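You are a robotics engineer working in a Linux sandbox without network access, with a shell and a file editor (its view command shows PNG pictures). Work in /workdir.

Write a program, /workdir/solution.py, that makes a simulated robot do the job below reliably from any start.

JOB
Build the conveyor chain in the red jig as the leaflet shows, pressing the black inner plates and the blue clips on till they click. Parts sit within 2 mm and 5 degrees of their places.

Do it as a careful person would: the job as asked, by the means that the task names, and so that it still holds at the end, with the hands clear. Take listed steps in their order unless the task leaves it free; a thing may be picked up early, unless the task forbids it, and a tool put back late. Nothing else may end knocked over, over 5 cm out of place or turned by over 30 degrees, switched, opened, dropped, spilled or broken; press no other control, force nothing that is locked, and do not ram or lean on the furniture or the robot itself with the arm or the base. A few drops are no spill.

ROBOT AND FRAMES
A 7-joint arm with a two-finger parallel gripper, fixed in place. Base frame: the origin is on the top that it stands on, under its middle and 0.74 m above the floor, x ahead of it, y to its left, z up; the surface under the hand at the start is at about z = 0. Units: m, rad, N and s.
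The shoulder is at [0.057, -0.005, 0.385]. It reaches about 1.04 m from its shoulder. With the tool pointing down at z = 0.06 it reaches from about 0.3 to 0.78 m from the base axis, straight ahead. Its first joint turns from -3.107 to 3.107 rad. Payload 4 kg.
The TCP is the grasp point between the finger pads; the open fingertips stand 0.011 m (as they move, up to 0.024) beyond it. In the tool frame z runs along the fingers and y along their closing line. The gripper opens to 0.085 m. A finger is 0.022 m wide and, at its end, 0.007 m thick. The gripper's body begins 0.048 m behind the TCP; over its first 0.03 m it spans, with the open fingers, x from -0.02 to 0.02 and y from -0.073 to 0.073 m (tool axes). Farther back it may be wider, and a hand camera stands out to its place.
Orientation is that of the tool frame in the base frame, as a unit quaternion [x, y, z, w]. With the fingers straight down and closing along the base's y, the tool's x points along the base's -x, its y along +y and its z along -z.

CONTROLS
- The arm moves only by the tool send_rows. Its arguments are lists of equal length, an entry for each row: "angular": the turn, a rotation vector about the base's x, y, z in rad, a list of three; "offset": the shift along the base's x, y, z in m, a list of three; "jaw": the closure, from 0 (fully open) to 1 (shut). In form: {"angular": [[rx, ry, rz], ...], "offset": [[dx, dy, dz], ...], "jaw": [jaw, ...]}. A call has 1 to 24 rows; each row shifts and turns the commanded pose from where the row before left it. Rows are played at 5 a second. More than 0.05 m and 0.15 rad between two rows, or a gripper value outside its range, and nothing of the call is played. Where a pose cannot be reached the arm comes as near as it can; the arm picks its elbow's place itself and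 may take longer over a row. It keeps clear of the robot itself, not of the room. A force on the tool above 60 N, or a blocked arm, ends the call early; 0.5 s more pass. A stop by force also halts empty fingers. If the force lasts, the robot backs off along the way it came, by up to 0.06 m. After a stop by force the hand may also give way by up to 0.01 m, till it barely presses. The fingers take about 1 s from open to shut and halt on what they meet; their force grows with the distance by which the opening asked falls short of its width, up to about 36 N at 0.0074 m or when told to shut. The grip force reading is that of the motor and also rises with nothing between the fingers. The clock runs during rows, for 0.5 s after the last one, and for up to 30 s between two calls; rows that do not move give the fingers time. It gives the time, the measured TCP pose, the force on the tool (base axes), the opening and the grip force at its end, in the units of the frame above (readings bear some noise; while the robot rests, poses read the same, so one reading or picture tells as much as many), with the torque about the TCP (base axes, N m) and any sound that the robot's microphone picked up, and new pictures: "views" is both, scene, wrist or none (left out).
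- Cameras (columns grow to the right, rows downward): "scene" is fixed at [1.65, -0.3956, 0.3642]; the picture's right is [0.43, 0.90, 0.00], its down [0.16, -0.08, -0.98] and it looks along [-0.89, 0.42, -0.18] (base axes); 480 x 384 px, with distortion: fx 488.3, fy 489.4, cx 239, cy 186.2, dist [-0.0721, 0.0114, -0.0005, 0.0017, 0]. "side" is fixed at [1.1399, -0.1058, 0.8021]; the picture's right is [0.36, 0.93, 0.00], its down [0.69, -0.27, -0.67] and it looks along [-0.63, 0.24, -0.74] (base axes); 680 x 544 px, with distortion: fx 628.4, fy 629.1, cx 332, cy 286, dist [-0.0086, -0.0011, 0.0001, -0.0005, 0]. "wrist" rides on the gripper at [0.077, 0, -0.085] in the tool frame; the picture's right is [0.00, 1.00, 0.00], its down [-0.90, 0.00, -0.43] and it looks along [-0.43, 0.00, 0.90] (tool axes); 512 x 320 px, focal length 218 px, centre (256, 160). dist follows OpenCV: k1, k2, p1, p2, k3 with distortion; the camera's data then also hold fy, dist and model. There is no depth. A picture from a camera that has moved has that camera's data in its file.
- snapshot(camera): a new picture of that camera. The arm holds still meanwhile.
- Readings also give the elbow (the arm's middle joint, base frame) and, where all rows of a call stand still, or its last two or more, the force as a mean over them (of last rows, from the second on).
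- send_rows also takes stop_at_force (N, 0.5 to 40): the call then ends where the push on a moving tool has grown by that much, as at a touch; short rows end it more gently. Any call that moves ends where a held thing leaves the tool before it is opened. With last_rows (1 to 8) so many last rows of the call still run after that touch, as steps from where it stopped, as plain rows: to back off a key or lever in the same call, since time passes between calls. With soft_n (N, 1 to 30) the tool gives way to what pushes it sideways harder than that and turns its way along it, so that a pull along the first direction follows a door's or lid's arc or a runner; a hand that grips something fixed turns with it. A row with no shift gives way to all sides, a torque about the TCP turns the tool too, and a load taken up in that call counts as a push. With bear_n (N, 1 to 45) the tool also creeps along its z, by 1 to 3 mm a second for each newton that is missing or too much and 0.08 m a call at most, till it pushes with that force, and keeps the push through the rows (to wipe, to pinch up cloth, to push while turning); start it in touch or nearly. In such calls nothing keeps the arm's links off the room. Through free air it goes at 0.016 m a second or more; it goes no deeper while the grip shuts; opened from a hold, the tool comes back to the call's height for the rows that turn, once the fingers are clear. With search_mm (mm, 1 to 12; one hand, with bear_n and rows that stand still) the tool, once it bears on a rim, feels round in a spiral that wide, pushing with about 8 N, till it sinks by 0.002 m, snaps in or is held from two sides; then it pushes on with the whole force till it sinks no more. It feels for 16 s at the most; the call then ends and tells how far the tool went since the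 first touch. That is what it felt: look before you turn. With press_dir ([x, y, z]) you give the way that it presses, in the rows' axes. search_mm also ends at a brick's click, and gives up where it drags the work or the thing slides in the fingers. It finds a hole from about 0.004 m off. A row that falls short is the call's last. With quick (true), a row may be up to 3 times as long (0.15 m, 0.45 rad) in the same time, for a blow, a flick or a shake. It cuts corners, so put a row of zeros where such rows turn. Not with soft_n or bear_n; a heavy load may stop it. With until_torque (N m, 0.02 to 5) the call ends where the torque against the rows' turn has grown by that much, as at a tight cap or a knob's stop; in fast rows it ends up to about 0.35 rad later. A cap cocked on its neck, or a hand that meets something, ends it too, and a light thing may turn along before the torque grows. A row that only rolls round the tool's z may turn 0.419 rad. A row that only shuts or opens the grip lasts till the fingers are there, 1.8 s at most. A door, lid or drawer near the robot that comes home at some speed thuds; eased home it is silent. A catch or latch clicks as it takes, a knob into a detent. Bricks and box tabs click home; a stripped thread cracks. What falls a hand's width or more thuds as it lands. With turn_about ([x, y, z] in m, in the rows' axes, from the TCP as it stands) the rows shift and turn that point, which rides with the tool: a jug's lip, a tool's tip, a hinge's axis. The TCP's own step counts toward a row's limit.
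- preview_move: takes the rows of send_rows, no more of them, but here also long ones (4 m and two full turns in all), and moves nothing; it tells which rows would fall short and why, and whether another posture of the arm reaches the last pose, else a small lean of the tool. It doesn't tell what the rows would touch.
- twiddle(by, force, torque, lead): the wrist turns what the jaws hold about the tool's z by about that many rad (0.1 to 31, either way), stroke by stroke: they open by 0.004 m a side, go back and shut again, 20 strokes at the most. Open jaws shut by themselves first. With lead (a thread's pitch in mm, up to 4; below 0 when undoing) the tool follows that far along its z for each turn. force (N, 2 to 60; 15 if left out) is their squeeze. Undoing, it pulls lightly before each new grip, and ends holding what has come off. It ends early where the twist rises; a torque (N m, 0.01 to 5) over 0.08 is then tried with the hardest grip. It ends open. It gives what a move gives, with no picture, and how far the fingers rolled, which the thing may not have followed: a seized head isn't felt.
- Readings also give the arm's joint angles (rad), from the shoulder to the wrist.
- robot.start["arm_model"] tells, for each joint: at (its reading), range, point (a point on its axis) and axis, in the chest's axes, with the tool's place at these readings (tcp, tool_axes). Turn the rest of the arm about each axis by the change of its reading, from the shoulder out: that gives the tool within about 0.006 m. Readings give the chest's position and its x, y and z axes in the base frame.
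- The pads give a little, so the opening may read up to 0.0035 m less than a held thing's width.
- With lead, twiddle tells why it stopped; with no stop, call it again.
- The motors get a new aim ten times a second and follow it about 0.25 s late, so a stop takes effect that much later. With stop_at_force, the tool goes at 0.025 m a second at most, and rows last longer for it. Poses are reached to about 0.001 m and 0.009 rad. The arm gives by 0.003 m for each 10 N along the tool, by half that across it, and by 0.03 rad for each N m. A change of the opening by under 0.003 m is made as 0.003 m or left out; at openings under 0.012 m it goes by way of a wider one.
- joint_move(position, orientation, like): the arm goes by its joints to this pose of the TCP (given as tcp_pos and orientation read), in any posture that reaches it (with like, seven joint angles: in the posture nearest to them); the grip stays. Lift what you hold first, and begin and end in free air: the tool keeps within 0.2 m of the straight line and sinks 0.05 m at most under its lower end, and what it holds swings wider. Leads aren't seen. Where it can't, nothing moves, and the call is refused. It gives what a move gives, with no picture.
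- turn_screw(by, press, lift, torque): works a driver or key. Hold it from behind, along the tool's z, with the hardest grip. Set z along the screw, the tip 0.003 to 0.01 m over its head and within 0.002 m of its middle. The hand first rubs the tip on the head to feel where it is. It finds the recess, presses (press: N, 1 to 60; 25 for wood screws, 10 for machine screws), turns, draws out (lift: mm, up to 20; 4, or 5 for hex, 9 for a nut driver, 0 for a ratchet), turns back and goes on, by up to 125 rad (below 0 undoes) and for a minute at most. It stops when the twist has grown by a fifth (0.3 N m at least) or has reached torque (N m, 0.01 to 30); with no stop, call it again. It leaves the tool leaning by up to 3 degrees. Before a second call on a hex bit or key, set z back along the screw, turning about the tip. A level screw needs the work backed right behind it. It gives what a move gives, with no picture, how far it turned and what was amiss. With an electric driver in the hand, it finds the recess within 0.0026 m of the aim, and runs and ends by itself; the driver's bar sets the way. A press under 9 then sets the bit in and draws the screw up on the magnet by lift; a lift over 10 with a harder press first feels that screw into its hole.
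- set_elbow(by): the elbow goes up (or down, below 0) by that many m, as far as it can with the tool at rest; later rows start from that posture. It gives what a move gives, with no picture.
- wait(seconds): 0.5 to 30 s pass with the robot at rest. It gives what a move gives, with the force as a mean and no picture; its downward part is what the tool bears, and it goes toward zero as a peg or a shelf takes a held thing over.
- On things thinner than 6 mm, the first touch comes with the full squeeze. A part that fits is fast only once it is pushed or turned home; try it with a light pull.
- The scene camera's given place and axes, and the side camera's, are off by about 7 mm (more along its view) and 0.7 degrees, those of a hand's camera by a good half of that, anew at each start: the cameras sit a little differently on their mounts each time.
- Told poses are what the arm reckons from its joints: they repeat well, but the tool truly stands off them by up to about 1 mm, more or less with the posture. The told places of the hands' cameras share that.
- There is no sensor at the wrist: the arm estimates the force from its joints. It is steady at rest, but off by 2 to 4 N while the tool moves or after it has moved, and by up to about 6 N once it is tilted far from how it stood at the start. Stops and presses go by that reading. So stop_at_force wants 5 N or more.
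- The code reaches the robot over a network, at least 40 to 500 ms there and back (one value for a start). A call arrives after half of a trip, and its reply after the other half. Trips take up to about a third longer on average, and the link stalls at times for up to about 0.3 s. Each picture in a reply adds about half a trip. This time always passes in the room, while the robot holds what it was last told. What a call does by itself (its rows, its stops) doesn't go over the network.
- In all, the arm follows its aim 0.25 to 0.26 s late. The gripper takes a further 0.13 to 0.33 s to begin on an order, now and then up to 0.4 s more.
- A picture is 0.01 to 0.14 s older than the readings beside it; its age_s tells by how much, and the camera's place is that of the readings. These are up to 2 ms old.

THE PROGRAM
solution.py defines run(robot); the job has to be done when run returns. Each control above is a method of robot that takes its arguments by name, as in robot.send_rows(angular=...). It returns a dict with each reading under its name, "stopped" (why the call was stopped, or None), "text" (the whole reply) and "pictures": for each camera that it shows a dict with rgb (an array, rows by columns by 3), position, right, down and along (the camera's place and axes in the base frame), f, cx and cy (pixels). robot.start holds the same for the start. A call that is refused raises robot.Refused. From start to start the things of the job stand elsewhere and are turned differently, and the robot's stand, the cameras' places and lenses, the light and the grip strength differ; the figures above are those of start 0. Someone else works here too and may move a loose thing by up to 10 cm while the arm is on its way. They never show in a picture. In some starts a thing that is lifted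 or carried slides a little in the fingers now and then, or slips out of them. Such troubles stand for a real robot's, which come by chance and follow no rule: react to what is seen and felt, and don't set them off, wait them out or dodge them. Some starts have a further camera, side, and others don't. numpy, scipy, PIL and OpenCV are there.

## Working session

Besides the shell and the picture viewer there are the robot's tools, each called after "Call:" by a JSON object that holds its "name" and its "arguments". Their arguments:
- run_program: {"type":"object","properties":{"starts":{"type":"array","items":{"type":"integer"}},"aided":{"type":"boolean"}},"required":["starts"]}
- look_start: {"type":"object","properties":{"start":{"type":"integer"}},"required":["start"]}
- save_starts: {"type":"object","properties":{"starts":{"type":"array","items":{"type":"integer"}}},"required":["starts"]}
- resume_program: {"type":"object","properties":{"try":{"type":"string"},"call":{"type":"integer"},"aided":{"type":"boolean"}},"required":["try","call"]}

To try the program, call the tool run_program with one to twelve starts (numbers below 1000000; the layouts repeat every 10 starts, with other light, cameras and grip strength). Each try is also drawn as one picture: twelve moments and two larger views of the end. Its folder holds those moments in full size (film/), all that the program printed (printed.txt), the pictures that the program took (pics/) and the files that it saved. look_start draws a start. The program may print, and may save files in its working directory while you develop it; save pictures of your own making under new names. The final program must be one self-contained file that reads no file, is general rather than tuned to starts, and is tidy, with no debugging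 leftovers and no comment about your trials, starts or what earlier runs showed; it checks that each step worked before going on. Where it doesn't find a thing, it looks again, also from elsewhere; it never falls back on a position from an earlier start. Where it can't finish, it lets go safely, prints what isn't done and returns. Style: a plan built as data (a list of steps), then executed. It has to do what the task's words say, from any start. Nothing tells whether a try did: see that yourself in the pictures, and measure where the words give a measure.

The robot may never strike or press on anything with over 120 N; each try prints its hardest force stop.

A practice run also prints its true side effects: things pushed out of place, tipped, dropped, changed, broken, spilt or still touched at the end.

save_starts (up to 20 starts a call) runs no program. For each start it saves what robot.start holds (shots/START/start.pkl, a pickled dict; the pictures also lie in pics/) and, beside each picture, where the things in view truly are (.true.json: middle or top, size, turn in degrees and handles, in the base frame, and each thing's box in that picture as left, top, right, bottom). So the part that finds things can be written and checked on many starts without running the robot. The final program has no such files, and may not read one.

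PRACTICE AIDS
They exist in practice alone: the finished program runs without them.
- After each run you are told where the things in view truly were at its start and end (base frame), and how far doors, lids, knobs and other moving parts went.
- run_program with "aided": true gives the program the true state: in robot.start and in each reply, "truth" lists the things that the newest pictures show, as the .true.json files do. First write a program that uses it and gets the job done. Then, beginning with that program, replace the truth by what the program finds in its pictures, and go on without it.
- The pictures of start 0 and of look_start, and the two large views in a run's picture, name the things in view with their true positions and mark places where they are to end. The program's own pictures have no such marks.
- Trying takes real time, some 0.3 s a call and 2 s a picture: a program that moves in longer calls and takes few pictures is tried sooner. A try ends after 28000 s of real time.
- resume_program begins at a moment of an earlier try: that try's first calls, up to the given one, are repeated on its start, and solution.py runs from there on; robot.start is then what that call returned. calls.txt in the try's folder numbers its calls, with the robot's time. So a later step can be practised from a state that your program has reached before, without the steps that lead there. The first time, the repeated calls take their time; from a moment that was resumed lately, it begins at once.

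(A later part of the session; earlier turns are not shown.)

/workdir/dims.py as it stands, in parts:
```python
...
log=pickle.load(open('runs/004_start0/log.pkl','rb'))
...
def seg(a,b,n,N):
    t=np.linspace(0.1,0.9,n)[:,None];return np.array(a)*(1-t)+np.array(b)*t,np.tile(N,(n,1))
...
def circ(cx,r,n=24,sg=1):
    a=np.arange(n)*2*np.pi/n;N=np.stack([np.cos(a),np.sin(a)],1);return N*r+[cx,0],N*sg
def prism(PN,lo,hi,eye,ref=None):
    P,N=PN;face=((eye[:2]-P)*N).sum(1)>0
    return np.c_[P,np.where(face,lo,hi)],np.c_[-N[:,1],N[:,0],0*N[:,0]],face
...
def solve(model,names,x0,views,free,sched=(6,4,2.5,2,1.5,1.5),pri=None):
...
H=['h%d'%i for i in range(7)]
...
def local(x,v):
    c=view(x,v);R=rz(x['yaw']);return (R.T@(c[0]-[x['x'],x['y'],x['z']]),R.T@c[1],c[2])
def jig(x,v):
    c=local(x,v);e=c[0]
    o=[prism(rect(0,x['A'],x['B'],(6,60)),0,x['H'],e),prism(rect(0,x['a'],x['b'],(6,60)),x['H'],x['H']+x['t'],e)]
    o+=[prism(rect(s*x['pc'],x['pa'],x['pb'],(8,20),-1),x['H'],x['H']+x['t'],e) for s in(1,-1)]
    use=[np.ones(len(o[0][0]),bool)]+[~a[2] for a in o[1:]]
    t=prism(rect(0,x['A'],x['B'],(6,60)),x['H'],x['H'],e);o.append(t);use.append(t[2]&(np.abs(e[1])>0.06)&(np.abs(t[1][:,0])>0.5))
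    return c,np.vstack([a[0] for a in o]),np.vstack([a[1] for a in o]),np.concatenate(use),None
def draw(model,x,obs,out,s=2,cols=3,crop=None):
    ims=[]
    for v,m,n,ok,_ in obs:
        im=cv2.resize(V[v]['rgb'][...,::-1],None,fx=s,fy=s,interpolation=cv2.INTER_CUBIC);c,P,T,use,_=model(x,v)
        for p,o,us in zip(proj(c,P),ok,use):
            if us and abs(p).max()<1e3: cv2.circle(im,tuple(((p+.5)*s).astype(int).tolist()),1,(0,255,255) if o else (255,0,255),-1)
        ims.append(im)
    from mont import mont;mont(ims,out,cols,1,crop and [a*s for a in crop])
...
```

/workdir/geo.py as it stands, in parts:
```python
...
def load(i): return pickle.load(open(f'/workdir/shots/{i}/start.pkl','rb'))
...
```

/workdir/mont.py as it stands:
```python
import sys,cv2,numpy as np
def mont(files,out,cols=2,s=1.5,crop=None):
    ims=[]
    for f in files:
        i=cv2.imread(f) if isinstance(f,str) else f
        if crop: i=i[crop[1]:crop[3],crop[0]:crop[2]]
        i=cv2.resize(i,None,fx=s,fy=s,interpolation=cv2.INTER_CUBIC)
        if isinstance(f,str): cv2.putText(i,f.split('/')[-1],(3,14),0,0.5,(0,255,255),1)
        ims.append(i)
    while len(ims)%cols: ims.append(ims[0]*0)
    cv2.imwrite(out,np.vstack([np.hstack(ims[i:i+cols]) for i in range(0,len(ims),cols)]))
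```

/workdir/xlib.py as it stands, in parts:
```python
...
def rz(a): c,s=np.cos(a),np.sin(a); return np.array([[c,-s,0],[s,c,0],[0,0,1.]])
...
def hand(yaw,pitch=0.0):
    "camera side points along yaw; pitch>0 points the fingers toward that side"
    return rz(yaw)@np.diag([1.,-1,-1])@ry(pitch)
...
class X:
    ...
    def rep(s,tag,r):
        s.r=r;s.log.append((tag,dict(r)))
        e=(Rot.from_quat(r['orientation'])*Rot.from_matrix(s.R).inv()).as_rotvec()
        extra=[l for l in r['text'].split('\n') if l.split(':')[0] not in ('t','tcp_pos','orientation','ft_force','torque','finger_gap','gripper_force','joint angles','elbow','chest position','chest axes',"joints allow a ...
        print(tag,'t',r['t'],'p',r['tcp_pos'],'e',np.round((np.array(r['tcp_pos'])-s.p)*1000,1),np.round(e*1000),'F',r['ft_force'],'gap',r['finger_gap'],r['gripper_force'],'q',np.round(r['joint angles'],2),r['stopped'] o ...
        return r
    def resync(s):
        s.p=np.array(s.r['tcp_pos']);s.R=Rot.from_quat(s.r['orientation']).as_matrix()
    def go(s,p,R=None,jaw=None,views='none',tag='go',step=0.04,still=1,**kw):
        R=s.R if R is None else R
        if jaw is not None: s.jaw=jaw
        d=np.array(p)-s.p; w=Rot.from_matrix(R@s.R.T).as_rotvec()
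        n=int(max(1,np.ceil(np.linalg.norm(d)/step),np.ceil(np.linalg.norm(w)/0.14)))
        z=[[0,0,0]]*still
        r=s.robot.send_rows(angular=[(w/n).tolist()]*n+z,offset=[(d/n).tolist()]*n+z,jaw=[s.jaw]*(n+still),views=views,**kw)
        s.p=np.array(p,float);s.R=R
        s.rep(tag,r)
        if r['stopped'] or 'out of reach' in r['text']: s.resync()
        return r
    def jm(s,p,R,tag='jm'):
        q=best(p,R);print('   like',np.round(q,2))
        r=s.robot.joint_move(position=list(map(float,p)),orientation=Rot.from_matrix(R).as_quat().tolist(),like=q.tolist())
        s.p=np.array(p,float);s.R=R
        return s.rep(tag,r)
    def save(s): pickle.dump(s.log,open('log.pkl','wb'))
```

View /workdir/tmp/a.png

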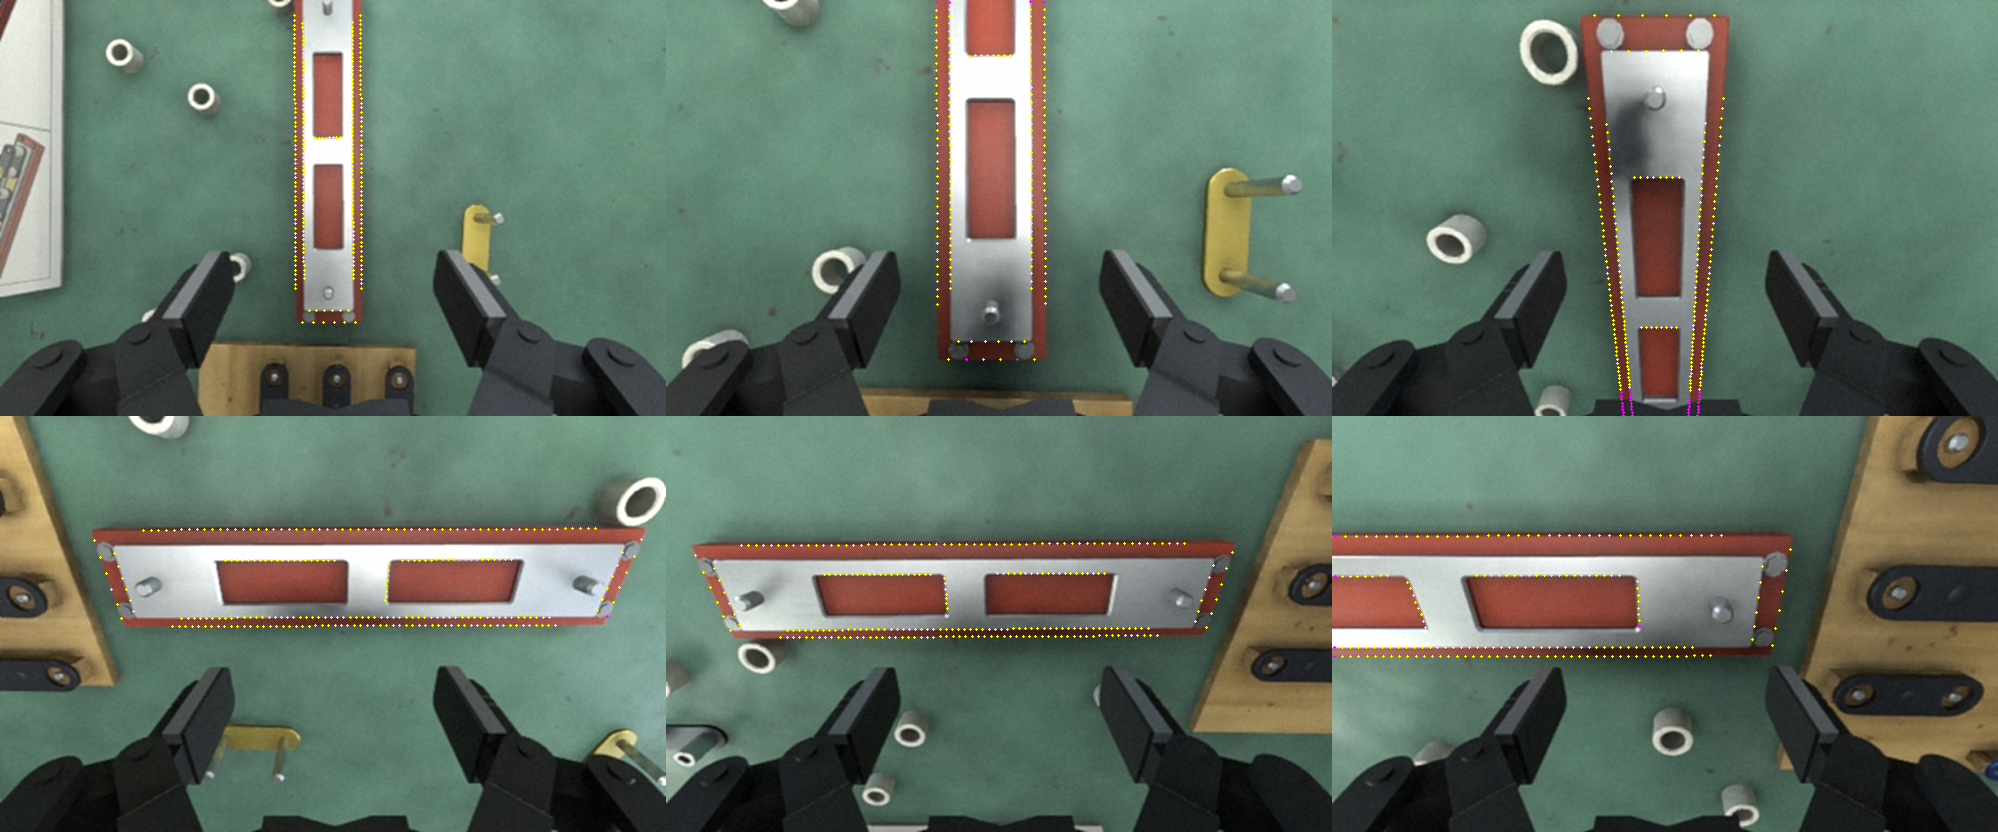

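```bash
cd /workdir; export OMP_NUM_THREADS=1; cat > dims2.py <<'E'
from dims import *
xj=pickle.load(open('tmp/jig.pkl','rb'));h={k:xj[k] for k in H}
x0=dict(xj);x0.update(z=0.0005,H=0.012)
views=list(range(1,12))+[13,14,18]
D=['d%d%s'%(v,a) for v in views for a in 'xyz'];x0.update({k:0 for k in D})
x,obs=solve(jig,None,x0,views,['x','y','z','yaw']+H[:6]+'A B H a b t pc pa pb'.split()+D,(2,1.5),{k:3e-4 for k in D})
h={k:x[k] for k in H};xj=x
def stad(L,r,n=14):
    a=np.linspace(-np.pi/2,np.pi/2,n);N=np.stack([np.cos(a),np.sin(a)],1)
    s1=seg([-L,r],[L,r],n,[0,1.]);s2=seg([-L,-r],[L,-r],n,[0,-1.])
    return np.vstack([N*r+[L,0],-N*r-[L,0],s1[0],s2[0]]),np.vstack([N,-N,s1[1],s2[1]])
def hidden(P,e,cyl):
    out=np.zeros(len(P),bool)
    for cx,r,lo,hi in cyl:
        for z in np.linspace(lo,hi,12):
            t=(z-P[:,2])/(e[2]-P[:,2]);Q=P+t[:,None]*(e-P);out|=(t>1e-3)&(np.hypot(Q[:,0]-cx,Q[:,1])<r)
    return out
def sides(cx,r,lo,hi,e,n=8):
    d=e[:2]-[cx,0];L=np.linalg.norm(d);a=np.arctan2(d[1],d[0]);b=np.arccos(min(1,r/L))
    P=np.vstack([np.c_[np.tile([cx+r*np.cos(a+s*b),r*np.sin(a+s*b)],(n,1)),np.linspace(lo,hi,n)] for s in(1,-1)])
    return P,np.tile([0,0,1.],(2*n,1)),np.full(2*n,L>0.03)
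def pack(c,o): return c,np.vstack([a[0] for a in o]),np.vstack([a[1] for a in o]),np.concatenate([a[2] for a in o]),None
def al(p,m=None): return p[0],p[1],np.ones(len(p[0]),bool) if m is None else m(p)
def pin(x,v):
    c=local(x,v);e=c[0];cy=[(s*x['L'],x['r']+.001,.004,x['top']) for s in(1,-1)]
    o=[al(prism(stad(x['L'],x['R']),0,x['t'],e),lambda p:~hidden(p[0],e,cy))]
    for s in(1,-1): o+=[sides(s*x['L'],x['r'],.015,.035,e),al(prism(circ(s*x['L'],x['rt']),x['top'],x['top'],e))]
    return pack(c,o)
def bush(x,v):
    c=local(x,v);e=c[0];cy=[(s*x['L'],x['r']+.001,.004,x['top']) for s in(1,-1)]
    o=[al(prism(stad(x['L'],x['R']),0,x['t'],e),lambda p:~hidden(p[0],e,cy))]
    for s in(1,-1): o+=[al(prism(circ(s*x['L'],x[k]),x['top'],x['top'],e)) for k in('r','ri')]
    return pack(c,o)
def roller(x,v):
    c=local(x,v);e=c[0]
    return pack(c,[al(prism(circ(0,x['r'],40),0,x['top'],e)),al(prism(circ(0,x['ri'],40),x['top'],x['top'],e))])
def plate(x,v):
    c=local(x,v);e=c[0]
    return pack(c,[al(prism(stad(x['L'],x['R']),0,x['t'],e))]+[al(prism(circ(s*x['L'],x['ri'],24,-1),x['t'],x['t'],e),lambda p:~p[2]) for s in(1,-1)])
def peg(x,v):
    c=local(x,v);e=c[0]
    return pack(c,sum([[sides(s*x['L'],x['r'],.019,x['top']-.003,e),al(prism(circ(s*x['L'],x['rt']),x['top'],x['top'],e))] for s in(1,-1)],[]))
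def do(name,m,views,x0,free,sched=(3,2,1.5,1.5),pos=('x','y','z','yaw')):
    print(name);x0.update(h)
    x,obs=solve(m,None,x0,views,list(pos),(4,3,2))
    x,obs=solve(m,None,x,views,list(pos)+free.split(),sched)
    draw(m,x,obs,'tmp/%s.png'%name,3,len(views),(140,30,380,220))
do('pin',pin,[12,13,14],dict(x=.414,y=.047,z=0,yaw=np.radians(-4),L=.025,R=.0125,t=.004,r=.004,rt=.0028,top=.04),'L R t r rt top')
do('bush',bush,[15,16,17],dict(x=.787,y=.109,z=0,yaw=np.radians(100),L=.025,R=.0125,t=.004,r=.007,ri=.0046,top=.024),'L R t r ri top')
do('roller',roller,[18,19],dict(x=.549,y=.299,z=0,yaw=0,r=.0115,ri=.0077,top=.016),'r ri top',pos='xyz')
do('clip',plate,[20,21,22],dict(x=.170,y=.291,z=.018,yaw=-.02,L=.025,R=.0095,t=.002,ri=.0046),'L R t ri')
do('outer',plate,[20,21,22],dict(x=.169,y=.236,z=.018,yaw=-.02,L=.025,R=.0125,t=.004,ri=.0046),'L R t ri')
do('inner',plate,[23,24],dict(x=.274,y=.234,z=.018,yaw=-.02,L=.025,R=.0125,t=.004,ri=.0077),'L R t ri')
do('peg',peg,[2,5,7,11],dict(x=xj['x'],y=xj['y'],z=0,yaw=xj['yaw'],L=.125,r=.004,rt=.0028,top=.03),'L r rt top',pos='xy')
E
time python3 dims2.py | sed "s/'d1x.*//"; python3 -c "
import cv2,numpy as np
a=[cv2.imread('tmp/%s.png'%n) for n in ('pin','bush','clip')]
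cv2.imwrite('tmp/a.png',cv2.resize(np.vstack(a),None,fx=.7,fy=.7,interpolation=cv2.INTER_AREA))"
```

```text
rms [0.15, 0.11, 0.16, 0.13, 0.14, 0.14, 0.18, 0.21, 0.17, 0.15, 0.17, 0.1, 0.17, 0.12] [260, 178, 224, 148, 227, 218, 215, 219, 243, 272, 173, 72, 106, 123]
{'x': 500.25, 'y': 184.01, 'z': 1.84, 'yaw': -1.59, 'h0': -0.36, 'h1': 3.78, 'h2': 0.13, 'h3': 5.62, 'h4': 0.16, 'h5': 4.22, 'A': 154.73, 'B': 29.9, 'H': 10.66, 'a': 142.14, 'b': 21.87, 't': 4.91, 'pc': 50.04, 'pa': 38.54, 'pb': 13.73, 
pin
rms [0.76, 0.5, 0.51] [107, 110, 120]
{'x': 414.1, 'y': 46.54, 'z': 0.69, 'yaw': -62.0}
rms [0.36, 0.44, 0.38] [106, 118, 125]
{'x': 414.27, 'y': 46.45, 'z': 4.1, 'yaw': -68.62, 'L': 24.9, 'R': 12.1, 't': 0.96, 'r': 4.39, 'rt': 3.01, 'top': 37.03}
bush
rms [0.47, 0.63, 0.81] [137, 125, 113]
{'x': 787.57, 'y': 108.32, 'z': 0.62, 'yaw': 1745.87}
rms [0.25, 0.35, 0.33] [136, 119, 120]
{'x': 787.61, 'y': 108.35, 'z': 8.21, 'yaw': 1746.24, 'L': 24.91, 'R': 12.07, 't': -1.75, 'r': 7.37, 'ri': 4.55, 'top': 16.36}
roller
rms [0.36, 0.47] [80, 80]
{'x': 550.11, 'y': 297.62, 'z': 0.81}
rms [0.27, 0.18] [80, 80]
{'x': 550.13, 'y': 297.58, 'z': 2.26, 'r': 11.53, 'ri': 7.55, 'top': 14.36}
clip
rms [0.32, 0.52, 0.41] [68, 66, 61]
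{'x': 170.74, 'y': 290.35, 'z': 18.25, 'yaw': -24.74}
rms [0.35, 0.31, 0.35] [78, 78, 77]
{'x': 171.04, 'y': 290.31, 'z': 20.7, 'yaw': -28.95, 'L': 24.98, 'R': 9.3, 't': -0.02, 'ri': 2.37}
outer
rms [1.05, 0.37, 0.53] [51, 61, 62]
{'x': 168.98, 'y': 235.34, 'z': 18.6, 'yaw': -17.59}
rms [0.34, 0.21, 0.25] [48, 62, 58]
{'x': 169.17, 'y': 235.46, 'z': 18.76, 'yaw': -25.21, 'L': 25.03, 'R': 12.2, 't': 4.23, 'ri': 5.2}
inner
rms [0.52, 0.36] [65, 74]
{'x': 274.93, 'y': 232.49, 'z': 18.43, 'yaw': -26.61}
rms [0.23, 0.18] [65, 74]
{'x': 275.03, 'y': 232.53, 'z': 19.59, 'yaw': -26.43, 'L': 24.91, 'R': 12.4, 't': 2.86, 'ri': 7.5}
peg
rms [0.89, 0.47, 1.11, 0.79] [37, 22, 75, 38]
{'x': 500.21, 'y': 183.75}
rms [0.44, 0.27, 0.25, 0.25] [31, 24, 69, 34]
{'x': 500.17, 'y': 183.83, 'L': 124.85, 'r': 4.3, 'rt': 2.87, 'top': 29.08}
real	0m9.204s
user	0m9.148s
sys	0m0.072s
```

```bash
cd /workdir
cat > solution.py <<'E'
import sys; sys.path.insert(0,'/workdir')
from xlib import *
def J(g): return float(np.clip((0.0852-g)/0.0850,0,1))
def run(robot):
    x=X(robot)
    try:
        x.jm([0.52,0.03,0.12],hand(0))
        for g in (0.0,0.019,0.025,0.04,0.06,0.085):
            x.go([0.52,0.03,0.032],jaw=J(g),still=4)
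            x.go([0.52,0.03,0.005],stop_at_force=6,still=0,step=0.002,tag='touch')
            x.go(x.p,still=2,tag='rest')
        # pin link across
        x.go([0.414,0.047,0.10],hand(np.radians(-4)),jaw=J(.045))
        x.go([0.414,0.047,0.0245],views='wrist')
        x.go(x.p,jaw=1.0,still=3,views='wrist',tag='grip')
        x.go([0.414,0.047,0.08],views='wrist')
        x.go([0.4503,0.184,0.08],hand(0))
        x.go([0.4503,0.184,0.047],views='wrist')
        x.go([0.4503,0.184,0.03],stop_at_force=6,still=0,step=0.002,tag='touch',views='wrist')
        x.go(x.p+[0,0,0.0005],jaw=J(.032),still=3,views='wrist',tag='open')
        x.go([0.4503,0.184,0.12],views='wrist')
        # pin link lengthwise
        x.go([0.715,0.018,0.12],hand(np.radians(-17)),jaw=0)
        x.go([0.715,0.018,0.028],views='wrist')
        x.go(x.p,jaw=1.0,still=3,views='wrist',tag='grip')
        x.go([0.715,0.018,0.08],views='wrist')
        x.go([0.5503,0.1838,0.09],hand(np.pi/2))
        x.go([0.5503,0.1838,0.05],views='wrist')
        x.go([0.5503,0.1838,0.03],stop_at_force=6,still=0,step=0.002,tag='touch',views='wrist')
        x.go(x.p,jaw=J(.07),still=3,views='wrist',tag='open')
        x.go([0.5503,0.1838,0.12],views='wrist')
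        # bush link lengthwise
        x.go([0.70,0.109,0.12],hand(np.radians(10)),jaw=0)
        R=hand(np.radians(10),-0.25)
        x.go([0.787,0.109,0.07],R)
        x.go([0.787,0.109,0.026],views='wrist')
        x.go(x.p,jaw=1.0,still=3,views='wrist',tag='grip')
        x.go([0.787,0.109,0.08],views='wrist')
        R=hand(np.pi/2,-0.25)
        x.go([0.5003,0.1839,0.11],R)
        for dx,dy in ((0,0),(0.001,0),(0,0.001),(0,-0.0015),(0.002,0),(0,0.003)):
            x.go([0.5003+dx,0.1839+dy,0.084],views='wrist')
            x.go([0.5003+dx,0.1839+dy,0.035],stop_at_force=8,still=0,step=0.003,tag='touch %s %s'%(dx,dy),views='wrist')
            x.go([0.5003+dx,0.1839+dy,0.09],step=0.01)
            print([ (t['centre'],t['yaw'],t['tilt']) for t in x.log[-2][1]['truth'] if 'link' in t['name']])
    finally: x.save()
E
```

```text
(no output)
```

Call:
{"name": "run_program", "arguments": {"starts": [0], "aided": true}}

```text
start 0: the program ran to its end; ended at 124 s after 61 calls; force stops 0; side effects: none; picture: runs/005_start0/film.png
truly, at the start (base frame, m): pin link middle [0.414, 0.047, 0.02], turned 176.0 degrees; outer plate middle [0.166, 0.126, 0.02], turned -1.0 degrees; pin link middle [0.715, 0.018, 0.02], turned -107.0 degrees; outer plate middle [0.169, 0.236, 0.02], turned -1.0 degrees; bush link middle [0.747, 0.313, 0.012], turned 0.0 degrees; bush link middle [0.787, 0.109, 0.012], turned 100.0 degrees; bush link middle [0.886, 0.21, 0.012], turned 41.0 degrees; nylon roller middle [0.395, 0.27, 0.008], turned -117.0 degrees; nylon roller middle [0.346, 0.341, 0.008], turned -15.0 degrees; nylon roller middle [0.642, 0.228, 0.008], turned -166.0 degrees; nylon roller middle [0.723, 0.249, 0.008], turned -95.0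 degrees; nylon roller middle [0.549, 0.299, 0.008], turned 109.0 degrees; nylon roller middle [0.589, 0.372, 0.008], turned -138.0 degrees; push-on clip middle [0.168, 0.181, 0.019], turned -1.0 degrees; push-on clip middle [0.17, 0.291, 0.019], turned -1.0 degrees; inner plate middle [0.272, 0.124, 0.02], turned -1.0 degrees
truly, at the end (base frame, m): pin link middle [0.45, 0.185, 0.032], turned 179.0 degrees; outer plate middle [0.166, 0.126, 0.02], turned -1.0 degrees; pin link middle [0.55, 0.186, 0.034], turned 1.0 degrees; outer plate middle [0.169, 0.236, 0.02], turned -1.0 degrees; bush link middle [0.747, 0.313, 0.012], turned 0.0 degrees; bush link middle [0.787, 0.109, 0.012], turned 100.0 degrees; bush link middle [0.886, 0.21, 0.012], turned 41.0 degrees; nylon roller middle [0.395, 0.27, 0.008], turned -117.0 degrees; nylon roller middle [0.346, 0.341, 0.008], turned -15.0 degrees; nylon roller middle [0.642, 0.228, 0.008], turned -166.0 degrees; nylon roller middle [0.723, 0.249, 0.008], turned -95.0 degrees; nylon roller middle [0.549, 0.299, 0.008], turned 109.0 degrees; nylon roller middle [0.589, 0.372, 0.008], turned -138.0 degrees; push-on clip middle [0.168, 0.181, 0.019], turned -1.0 degrees; push-on clip middle [0.17, 0.291, 0.019], turned -1.0 degrees; inner plate middle [0.272, 0.124, 0.02], turned -1.0 degrees
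3] [0. 0. 0.] F [0.3, 0.2, 2.5] gap 0.0 27.5 q [0.61 1.   0.14 1.62 0.16 0.66 0.91] stopped in row 17: the force on the tool changed by as much as was asked; the commanded pose now lies on the row's line, as far along as the tool got ["stopped in row 17: the force on the tool changed by as much as was asked; the commanded pose now lies on the row's line, as far along as the tool got"]
go t 110.3 p [0.5012, 0.1816, 0.09] e [ 0.9 -0.8  0. ] [0. 0. 0.] F [1.7, 0.5, -1.7] gap 0.0 27.7 q [0.61 0.9  0.13 1.63 0.16 0.75 0.92]  
[([0.45, 0.185, 0.032], 179.0, 0), ([0.55, 0.186, 0.034], 1.0, 11), ([0.747, 0.313, 0.012], 0.0, 0), ([0.787, 0.109, 0.012], 100.0, 0), ([0.886, 0.21, 0.012], 41.0, 0)]
go t 111.2 p [0.5025, 0.1844, 0.0837] e [ 0.2  0.5 -0.3] [0. 0. 0.] F [1.5, -0.3, 0.2] gap 0.0 27.1 q [0.61 0.92 0.13 1.62 0.16 0.75 0.92]  
touch 0.002 0 t 115.3 p [0.503, 0.1838, 0.0422] e [ 0.7 -0.1  7.2] [0. 0. 0.] F [1.3, 0.6, -0.2] gap 0.0 27.1 q [0.61 1.   0.13 1.61 0.17 0.67 0.9 ] stopped in row 17: the force on the tool changed by as much as was asked; the commanded pose now lies on the row's line, as far along as the tool got ["stopped in row 17: the force on the tool changed by as much as was asked; the commanded pose now lies on the row's line, as far along as the tool got"]
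go t 117.1 p [0.5019, 0.1835, 0.0902] e [-0.4 -0.4  0.2] [0. 0. 0.] F [1.0, -0.3, -2.2] gap 0.0 27.7 q [0.6  0.9  0.12 1.62 0.18 0.76 0.91]  
[([0.45, 0.185, 0.032], 179.0, 0), ([0.55, 0.186, 0.034], 1.0, 11), ([0.747, 0.313, 0.012], 0.0, 0), ([0.787, 0.109, 0.012], 100.0, 0), ([0.886, 0.21, 0.012], 41.0, 0)]
go t 118.0 p [0.5004, 0.1868, 0.084] e [ 0.1 -0.1  0. ] [0. 0. 0.] F [1.5, -0.3, -0.2] gap 0.0 27.7 q [0.61 0.92 0.12 1.62 0.18 0.75 0.9 ]  
touch 0 0.003 t 122.1 p [0.4995, 0.1865, 0.0419] e [-0.8 -0.4  6.9] [0. 0. 0.] F [1.6, 0.3, 2.4] gap 0.0 27.4 q [0.61 1.   0.12 1.61 0.18 0.67 0.88] stopped in row 17: the force on the tool changed by as much as was asked; the commanded pose now lies on the row's line, as far along as the tool got ["stopped in row 17: the force on the tool changed by as much as was asked; the commanded pose now lies on the row's line, as far along as the tool got"]
go t 123.9 p [0.5011, 0.1874, 0.09] e [0.8 0.5 0. ] [0. 0. 0.] F [2.3, 1.1, -2.2] gap 0.0 27.6 q [0.6  0.9  0.11 1.62 0.18 0.76 0.9 ]  
[([0.45, 0.185, 0.032], 179.0, 0), ([0.55, 0.186, 0.034], 1.0, 11), ([0.747, 0.313, 0.012], 0.0, 0), ([0.787, 0.109, 0.012], 100.0, 0), ([0.886, 0.21, 0.012], 41.0, 0)]
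```

```bash
cd /workdir; sed 's/ q \[[^]]*\]//' runs/005_start0/printed.txt | cut -c1-230
```

```text
   like [ 0.07  0.75  0.    1.8  -0.    0.58 -0.07]
jm t 8.4 p [0.5201, 0.0293, 0.1199] e [ 0.1 -0.7 -0.1] [6. 4. 2.] F [-0.2, 0.9, 0.1] gap 0.0852 0.1  
go t 10.4 p [0.5202, 0.0303, 0.0324] e [0.2 0.3 0.4] [-2.  6.  4.] F [0.9, 0.6, 0.5] gap 0.0 28.8  ['mean force: [1.01, 0.74, 0.22]']
touch t 12.4 p [0.52, 0.0303, 0.0239] e [ 0.   0.3 18.9] [-2.  6.  4.] F [-0.5, 0.4, 1.5] gap 0.0 28.7 stopped in row 7: the force on the tool changed by as much as was asked; the commanded pose now lies on the row's line, as far 
rest t 13.6 p [0.5202, 0.0303, 0.0239] e [0.2 0.  0. ] [0. 0. 0.] F [-0.3, 0.5, 1.2] gap 0.0 28.5  ['mean force: [-0.43, 0.42, 1.39]']
go t 15.2 p [0.5205, 0.03, 0.0316] e [ 0.5  0.  -0.4] [0. 0. 0.] F [-0.7, -0.2, -0.8] gap 0.0188 0.0  ['mean force: [-0.64, -0.24, -0.84]']
touch t 17.0 p [0.52, 0.03, 0.024] e [ 0.  0. 19.] [0. 0. 0.] F [1.7, 0.4, 0.9] gap 0.0188 0.0 stopped in row 6: the force on the tool changed by as much as was asked; the commanded pose now lies on the row's line, as far along as
rest t 18.2 p [0.5201, 0.03, 0.024] e [0.1 0.  0. ] [0. 0. 0.] F [1.8, 0.5, 0.6] gap 0.0188 0.0  ['mean force: [1.76, 0.41, 0.67]']
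go t 19.8 p [0.5196, 0.0299, 0.0315] e [-0.4 -0.1 -0.5] [0. 0. 0.] F [0.1, 0.6, -1.2] gap 0.0248 0.0  ['mean force: [-0.02, 0.65, -1.34]']
touch t 21.6 p [0.52, 0.0299, 0.0237] e [ 0.  -0.1 18.7] [ 0. -2.  0.] F [1.2, 0.6, 0.2] gap 0.0248 0.0 stopped in row 6: the force on the tool changed by as much as was asked; the commanded pose now lies on the row's line, as far
rest t 22.8 p [0.52, 0.03, 0.0237] e [0.  0.1 0. ] [-0.  2. -0.] F [1.2, 0.6, 0.3] gap 0.0248 0.1  ['mean force: [1.22, 0.58, 0.23]']
go t 24.3 p [0.5197, 0.03, 0.0317] e [-0.3  0.  -0.3] [-0.  2. -0.] F [1.4, -1.1, -1.5] gap 0.04 0.0  ['mean force: [1.29, -0.92, -1.52]']
touch t 26.3 p [0.5199, 0.0297, 0.0224] e [-0.1 -0.3 17.4] [-0.  2. -0.] F [1.3, 1.9, 0.9] gap 0.04 0.0 stopped in row 7: the force on the tool changed by as much as was asked; the commanded pose now lies on the row's line, as far
rest t 27.5 p [0.52, 0.0297, 0.0224] e [0.1 0.  0. ] [0. 0. 0.] F [1.4, 1.9, 0.6] gap 0.04 0.1  ['mean force: [1.43, 1.82, 0.65]']
go t 29.0 p [0.5206, 0.0299, 0.0321] e [ 0.6 -0.1  0.1] [ 0. -2.  0.] F [1.7, -0.7, -2.5] gap 0.06 0.2  ['mean force: [1.53, -0.19, -2.41]']
touch t 31.3 p [0.5204, 0.03, 0.0189] e [ 0.4  0.  13.9] [0. 0. 0.] F [0.2, 0.8, 1.5] gap 0.06 0.3 stopped in row 9: the force on the tool changed by as much as was asked; the commanded pose now lies on the row's line, as far alon
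rest t 32.5 p [0.5205, 0.0299, 0.0189] e [ 0.1 -0.1  0. ] [0. 0. 0.] F [0.1, 0.9, 1.2] gap 0.06 0.2  ['mean force: [0.15, 0.86, 1.22]']
go t 34.1 p [0.5195, 0.0301, 0.032] e [-0.5  0.1  0. ] [ 0. -2.  0.] F [0.4, -0.3, -2.0] gap 0.0848 0.0  ['mean force: [0.47, -0.36, -1.95]']
touch t 37.4 p [0.5201, 0.0303, 0.0109] e [0.1 0.3 5.9] [0. 0. 0.] F [1.8, -1.5, 0.9] gap 0.0852 0.4 stopped in row 14: the force on the tool changed by as much as was asked; the commanded pose now lies on the row's line, as far a
rest t 38.5 p [0.5202, 0.0303, 0.0109] e [0.1 0.  0. ] [ 0. -2.  0.] F [2.0, -1.4, 0.6] gap 0.0848 0.1  ['mean force: [1.96, -1.43, 0.64]']
go t 40.1 p [0.4133, 0.0469, 0.1] e [-0.7 -0.1  0. ] [ 4. -8. -0.] F [2.5, -0.1, -1.3] gap 0.0452 0.1  
go t 41.3 p [0.4135, 0.047, 0.0241] e [-0.5  0.  -0.4] [ 6. -4. -0.] F [0.5, 1.0, 1.2] gap 0.0448 0.0  
grip t 43.3 p [0.4135, 0.047, 0.0243] e [-0.5  0.  -0.2] [ 6. -6. -6.] F [1.8, 0.4, 0.5] gap 0.0248 36.1  ['mean force: [1.97, 0.58, 0.5]']
go t 44.5 p [0.4136, 0.0471, 0.0802] e [-0.4  0.1  0.2] [ 6. -6. -6.] F [0.7, -0.7, -2.3] gap 0.0248 35.7  
go t 46.1 p [0.45, 0.1836, 0.0799] e [-0.3 -0.4 -0.1] [ 6. -8. -6.] F [0.6, -0.1, -2.3] gap 0.0248 35.7  
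go t 47.0 p [0.4502, 0.1838, 0.0465] e [-0.1 -0.2 -0.5] [ 4. -6. -6.] F [0.7, 0.5, -1.1] gap 0.0248 35.7  
touch t 48.9 p [0.4499, 0.1839, 0.0402] e [-0.4 -0.1 10.2] [ 2. -6. -6.] F [1.6, -0.2, 2.1] gap 0.0248 35.3 stopped in row 6: the force on the tool changed by as much as was asked; the commanded pose now lies on the row's line, as
open t 50.7 p [0.45, 0.1839, 0.0402] e [ 0.1  0.  -0.5] [-0.  0.  0.] F [2.0, 0.1, 1.5] gap 0.032 0.1  ['mean force: [2.03, -0.05, 1.55]']
go t 51.9 p [0.4506, 0.1838, 0.1202] e [ 0.3 -0.2  0.2] [ 2. -2.  2.] F [0.3, 0.9, -1.0] gap 0.032 0.2  
go t 54.5 p [0.7148, 0.0169, 0.1201] e [-0.2 -1.1  0.1] [ 3. -5.  2.] F [1.1, 0.7, -0.9] gap 0.0852 0.0  
go t 55.8 p [0.7157, 0.0173, 0.0279] e [ 0.7 -0.7 -0.1] [ 2. -0.  2.] F [0.9, 1.1, -0.2] gap 0.0852 0.1  
grip t 58.0 p [0.7157, 0.0172, 0.028] e [ 0.7 -0.8  0. ] [0. 0. 2.] F [1.5, 1.0, -0.3] gap 0.0588 35.6  ['mean force: [1.29, 1.13, -0.13]']
go t 59.2 p [0.715, 0.0173, 0.0794] e [ 0.  -0.7 -0.6] [0. 0. 2.] F [0.5, 0.1, -2.5] gap 0.0588 35.5  
go t 62.8 p [0.5503, 0.1827, 0.0898] e [ 0.  -1.1 -0.2] [0. 0. 3.] F [2.1, -2.3, -2.3] gap 0.0588 34.9  
go t 63.8 p [0.5503, 0.182, 0.0492] e [ 0.  -1.8 -0.8] [0. 0. 0.] F [1.2, -0.9, -1.3] gap 0.0588 35.6  
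touch t 65.6 p [0.5501, 0.1824, 0.0442] e [-0.2 -1.4 14.2] [-1.  1.  0.] F [1.2, 0.6, 1.5] gap 0.0588 35.6 stopped in row 6: the force on the tool changed by as much as was asked; the commanded pose now lies on the row's line, as 
open t 67.4 p [0.5501, 0.1824, 0.0442] e [0. 0. 0.] [0. 0. 0.] F [1.3, 0.6, 1.4] gap 0.0696 0.0  ['mean force: [1.29, 0.56, 1.38]']
go t 68.6 p [0.5503, 0.184, 0.1196] e [ 0.   0.2 -0.4] [0. 0. 0.] F [2.2, -0.4, 0.3] gap 0.0696 0.1  
go t 71.4 p [0.7, 0.109, 0.1195] e [ 0.   0.  -0.5] [ 0.  0. -0.] F [0.5, 2.1, 0.1] gap 0.0852 0.1  
go t 73.4 p [0.7465, 0.1086, 0.0917] e [-40.5  -0.4  21.7] [  16. -120.   -1.] F [0.7, -1.6, -0.4] gap 0.0852 0.1  ['out of reach, approached as far as the arm can: row 2 (row 2: joint 4 at its end (1 is at the shoulder); short by
go t 75.6 p [0.7492, 0.1082, 0.0841] e [-37.8  -0.8  58.1] [ 3. -8.  6.] F [0.4, 0.8, -1.9] gap 0.0852 0.0  ['out of reach, approached as far as the arm can: row 1 (row 1: joint 4 at its end (1 is at the shoulder); short by 0.03 m
grip t 78.4 p [0.7492, 0.1082, 0.084] e [ 0.   0.  -0.1] [0. 0. 0.] F [0.3, 0.8, -1.8] gap 0.0 27.3  ['mean force: [0.42, 0.74, -1.89]']
go t 79.9 p [0.7501, 0.1078, 0.0835] e [-36.9  -1.2   3.5] [ 0. -2.  0.] F [-0.7, 0.4, -2.3] gap 0.0 27.6  ['out of reach, approached as far as the arm can: row 1 (row 1: joint 4 at its end (1 is at the shoulder); short by 0.037 m
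go t 83.2 p [0.5002, 0.1844, 0.1094] e [-0.1  0.5 -0.6] [ 0. -0. -1.] F [2.2, 1.4, 0.1] gap 0.0 27.3  
go t 84.2 p [0.5003, 0.1847, 0.083] e [ 0.   0.8 -1. ] [ 0.  2. -5.] F [0.7, 0.6, 0.7] gap 0.0 27.2  
touch 0 0 t 88.1 p [0.4999, 0.1843, 0.0422] e [-0.4  0.4  7.2] [ 0.  2. -5.] F [1.3, 0.1, 2.1] gap 0.0 27.6 stopped in row 17: the force on the tool changed by as much as was asked; the commanded pose now lies on the row's line, a
go t 89.9 p [0.501, 0.1832, 0.0902] e [ 0.7 -0.7  0.2] [ 0. -0. -1.] F [0.4, 0.7, -2.7] gap 0.0 27.1  
[([0.45, 0.185, 0.032], 179.0, 0), ([0.55, 0.186, 0.034], 1.0, 11), ([0.747, 0.313, 0.012], 0.0, 0), ([0.787, 0.109, 0.012], 100.0, 0), ([0.886, 0.21, 0.012], 41.0, 0)]
go t 90.9 p [0.502, 0.1841, 0.0842] e [0.7 0.2 0.2] [0. 0. 0.] F [0.0, 0.6, 1.0] gap 0.0 27.4  
touch 0.001 0 t 94.9 p [0.5019, 0.1836, 0.042] e [ 0.6 -0.3  7. ] [0. 0. 0.] F [0.7, -0.5, 1.5] gap 0.0 28.6 stopped in row 17: the force on the tool changed by as much as was asked; the commanded pose now lies on the row's line, 
go t 96.7 p [0.5016, 0.1838, 0.0903] e [ 0.3 -0.1  0.3] [0. 0. 0.] F [1.2, 0.9, -2.1] gap 0.0 27.6  
[([0.45, 0.185, 0.032], 179.0, 0), ([0.55, 0.186, 0.034], 1.0, 11), ([0.747, 0.313, 0.012], 0.0, 0), ([0.787, 0.109, 0.012], 100.0, 0), ([0.886, 0.21, 0.012], 41.0, 0)]
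go t 97.7 p [0.5005, 0.1854, 0.0842] e [0.2 0.5 0.2] [0. 0. 0.] F [1.1, 0.3, -0.6] gap 0.0 27.6  
touch 0 0.001 t 101.7 p [0.5002, 0.1855, 0.0423] e [-0.1  0.6  7.3] [0. 0. 0.] F [-0.1, 1.5, 1.4] gap 0.0 27.3 stopped in row 17: the force on the tool changed by as much as was asked; the commanded pose now lies on the row's line
go t 103.5 p [0.4999, 0.1849, 0.0896] e [-0.4  0.  -0.4] [ 0. -0. -1.] F [2.0, 0.8, -2.3] gap 0.0 27.7  
[([0.45, 0.185, 0.032], 179.0, 0), ([0.55, 0.186, 0.034], 1.0, 11), ([0.747, 0.313, 0.012], 0.0, 0), ([0.787, 0.109, 0.012], 100.0, 0), ([0.886, 0.21, 0.012], 41.0, 0)]
go t 104.5 p [0.5004, 0.182, 0.0832] e [ 0.1 -0.4 -0.8] [ 0. -0. -1.] F [0.9, 0.4, 0.7] gap 0.0 26.9  
touch 0 -0.0015 t 108.5 p [0.4996, 0.1822, 0.0423] e [-0.7 -0.2  7.3] [0. 0. 0.] F [0.3, 0.2, 2.5] gap 0.0 27.5 stopped in row 17: the force on the tool changed by as much as was asked; the commanded pose now lies on the row's lin
go t 110.3 p [0.5012, 0.1816, 0.09] e [ 0.9 -0.8  0. ] [0. 0. 0.] F [1.7, 0.5, -1.7] gap 0.0 27.7  
[([0.45, 0.185, 0.032], 179.0, 0), ([0.55, 0.186, 0.034], 1.0, 11), ([0.747, 0.313, 0.012], 0.0, 0), ([0.787, 0.109, 0.012], 100.0, 0), ([0.886, 0.21, 0.012], 41.0, 0)]
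go t 111.2 p [0.5025, 0.1844, 0.0837] e [ 0.2  0.5 -0.3] [0. 0. 0.] F [1.5, -0.3, 0.2] gap 0.0 27.1  
touch 0.002 0 t 115.3 p [0.503, 0.1838, 0.0422] e [ 0.7 -0.1  7.2] [0. 0. 0.] F [1.3, 0.6, -0.2] gap 0.0 27.1 stopped in row 17: the force on the tool changed by as much as was asked; the commanded pose now lies on the row's line,
go t 117.1 p [0.5019, 0.1835, 0.0902] e [-0.4 -0.4  0.2] [0. 0. 0.] F [1.0, -0.3, -2.2] gap 0.0 27.7  
[([0.45, 0.185, 0.032], 179.0, 0), ([0.55, 0.186, 0.034], 1.0, 11), ([0.747, 0.313, 0.012], 0.0, 0), ([0.787, 0.109, 0.012], 100.0, 0), ([0.886, 0.21, 0.012], 41.0, 0)]
go t 118.0 p [0.5004, 0.1868, 0.084] e [ 0.1 -0.1  0. ] [0. 0. 0.] F [1.5, -0.3, -0.2] gap 0.0 27.7  
touch 0 0.003 t 122.1 p [0.4995, 0.1865, 0.0419] e [-0.8 -0.4  6.9] [0. 0. 0.] F [1.6, 0.3, 2.4] gap 0.0 27.4 stopped in row 17: the force on the tool changed by as much as was asked; the commanded pose now lies on the row's line,
go t 123.9 p [0.5011, 0.1874, 0.09] e [0.8 0.5 0. ] [0. 0. 0.] F [2.3, 1.1, -2.2] gap 0.0 27.6  
[([0.45, 0.185, 0.032], 179.0, 0), ([0.55, 0.186, 0.034], 1.0, 11), ([0.747, 0.313, 0.012], 0.0, 0), ([0.787, 0.109, 0.012], 100.0, 0), ([0.886, 0.21, 0.012], 41.0, 0)]
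```

```bash
cd /workdir
python3 -c "
import pickle
from mont import *
log=pickle.load(open('runs/005_start0/log.pkl','rb'))
ims=[(t,r['pictures']['wrist']['rgb'][...,::-1].copy()) for t,r in log if 'wrist' in r.get('pictures',{})]
mont([ims[i][1] for i in (2,3,4,7,10,11)],'tmp/a.png',3,1.6,(76,70,436,320))
"
```

```text
(no output)
```

View /workdir/tmp/a.png

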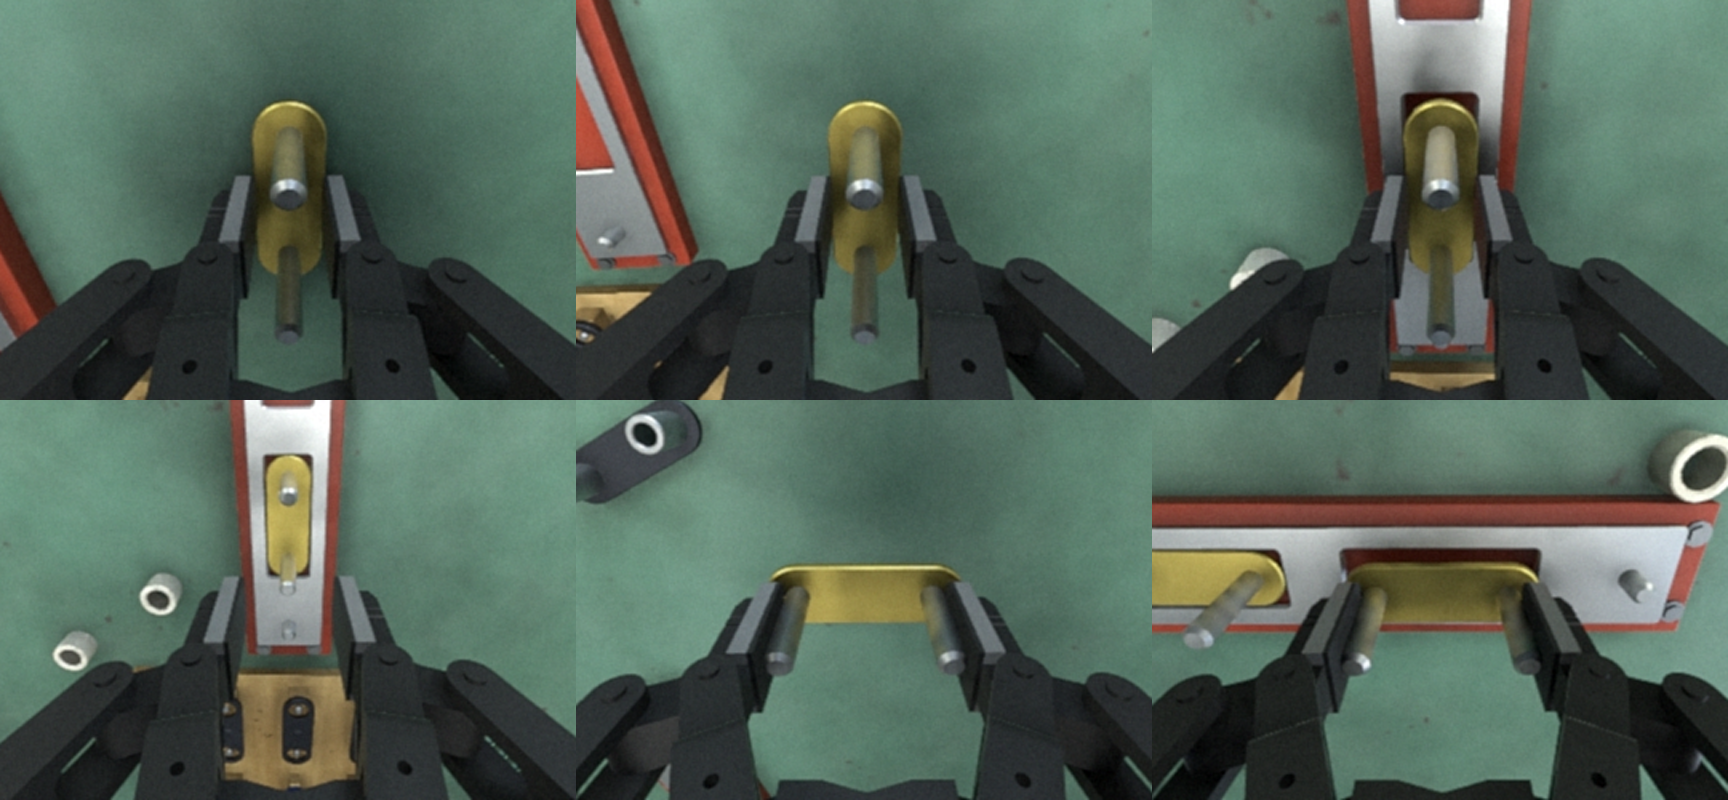

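```bash
cd /workdir; python3 - <<'E'
s=open('xlib.py').read()
s=s.replace("""        if r['stopped'] or 'out of reach' in r['text']: s.resync()
""","""        if 'out of reach' in r['text']: s.resync()
        elif r['stopped'] or 'bear_n' in kw: s.p[2]=r['tcp_pos'][2]
""")
s=s.replace("""        print(tag,'t',r['t'],""","""        if tag!='go' or r['stopped'] or 'out of' in r['text']: print(tag,'z',r['tcp_pos'][2],'e',np.round((np.array(r['tcp_pos'])-s.p)*1000,1),np.round(e*1000),'F',r['ft_force'],r['torque'],'gap',r['finger_gap'],(r['stopped'] or '')[:40],[l[:200] for l in extra if not l.startswith(('stopped','mean'))] or '')
        if 0: print(tag,'t',r['t'],""")
s=s.replace("print('   like',np.round(q,2))","")
s+='''
def J(g): return float(np.clip((0.0852-g)/0.0850,0,1))
def tip(g): return np.sqrt(.05715**2-(g/2-.0057)**2)-.033
def show(x,name):
    for t,r in x.log[::-1]:
        if r.get('pictures'):
            print('    ',[(t['name'][:5],t['centre'],t['yaw'],t['tilt']) for t in r['truth'] if any(n in t['name'] for n in name.split()) and abs(t['centre'][1]-.184)<.02 and t['centre'][0]>.35]);return
'''
open('xlib.py','w').write(s)
E
cat > solution.py <<'E'
import sys; sys.path.insert(0,'/workdir')
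from xlib import *
def jig(s,z,dx=0,dy=0): return np.array([0.5003+s+dx,0.1840-0.0018*s+dy,z])
def run(robot):
    x=X(robot)
    def pick(p,yaw,pitch,g,zt,opn=0.02):
        "tip corner at height zt; returns tcp minus part origin in yaw frame"
        R=hand(yaw,pitch);T=tip(g)
        z=zt+T*np.cos(pitch)+0.011*abs(np.sin(pitch));dx=-(T-0.004)*np.sin(pitch)
        t=np.array([p[0],p[1],z])+rz(yaw)@[dx,0,0]
        x.go([x.p[0],x.p[1],0.11])
        x.go([t[0],t[1],0.11],R,jaw=J(min(.085,g+opn)))
        x.go(t);x.go(t,jaw=1.0,still=3,tag='grip');x.go([t[0],t[1],0.11],views='wrist')
        return np.array([dx,0,z-p[2]])
    def put(o,s,yaw,pitch,ztop,zseat,g,offs=((0,0),),F=8,name='link'):
        R=hand(yaw,pitch);o=rz(yaw)@o
        x.go(jig(s,0.075)+o,R)
        for dx,dy in offs:
            x.go(jig(s,0.06,dx,dy)+o,step=0.01)
            x.go(jig(s,ztop+0.003,dx,dy)+o,views='wrist')
            x.go(jig(s,zseat-0.004,dx,dy)+o,stop_at_force=F,still=0,step=0.003,tag='touch %s %s'%(dx,dy),views='wrist')
            print('     part bottom at',round((x.r['tcp_pos'][2]-o[2])*1000,1))
        x.go(x.p,jaw=J(g+0.008),still=3)
        x.go([x.p[0],x.p[1],0.11],views='wrist');show(x,name)
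    def press(s,z):
        x.go(jig(s,0.11),hand(0),jaw=1.0,still=4)
        x.go(jig(s,z+0.024+0.006))
        x.go(jig(s,z+0.024-0.004),stop_at_force=6,still=0,step=0.002,tag='ptouch',views='wrist')
        for f in (10,15,20,25,30,35,40,45):
            r=x.go(x.p,bear_n=f,still=5,tag='bear %d'%f)
            if 'click' in r['text']: break
        x.go(jig(s,0.11),views='wrist')
    try:
        x.jm([0.45,0.05,0.12],hand(0))
        o=pick([.4141,.0465,0],np.radians(-4),0,.025,0.0005);put(o,-.05,0,0,.017,.012,.025)
        o=pick([.7153,.0175,0],np.radians(73),0,.025,0.0005);put(o,.05,0,0,.017,.012,.025)
        o=pick([.7876,.1083,0],np.radians(10),0.25,.065,0.006)
        put(o,0,np.pi/2,0.25,.052,.0165,.065,((0,0),(.001,0),(-.001,0),(0.002,0),(0,-.001),(0,.001),(0,0)))
        o=pick([.747,.3125,0],0,0.25,.025,0.0005)
        put(o,-.1,0,0.25,.052,.0165,.025)
        o=pick([.5501,.2976,0],0,0,.023,0.003)
        put(o,-.025,0,0,.052,.0205,.023,((0,0),(0,.001),(0,-.001),(0,.002),(0,0)),name='roll')
        for p,s in (([.3955,.2695,0],.025),([.346,.3405,0],-.075),([.5895,.371,0],-.125)):
            o=pick(p,0,0,.023,0.003);put(o,s,0,0,.052,.0205,.023,name='roll')
        o=pick([.2749,.2325,.018],-.025,0,.025,0.012)
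        put(o,0,0,0,.052,.0365,.025,((0,0),(0,.001),(0,-.001),(0,0)),name='inner');press(0,.0405)
        o=pick([.2735,.178,.018],-.025,-0.15,.025,0.012)
        put(o,-.1,0,-0.15,.052,.0365,.025,name='inner');press(-.1,.0405)
        o=pick([.169,.2354,.018],-.025,-0.25,.025,0.012)
        put(o,-.05,0,-0.25,.052,.0405,.025,((0,0),(0,.001),(0,-.001),(0,0)),name='outer')
        o=pick([.1707,.2903,.018],-.025,0,.019,0.0165)
        put(o,-.05,0,0,.052,.0445,.019,((0,0),(0,.001),(0,-.001),(0,0)),name='clip');press(-.05,.0465)
        show(x,'link roll inner outer clip')
    finally: x.save()
E
```

```text
(no output)
```

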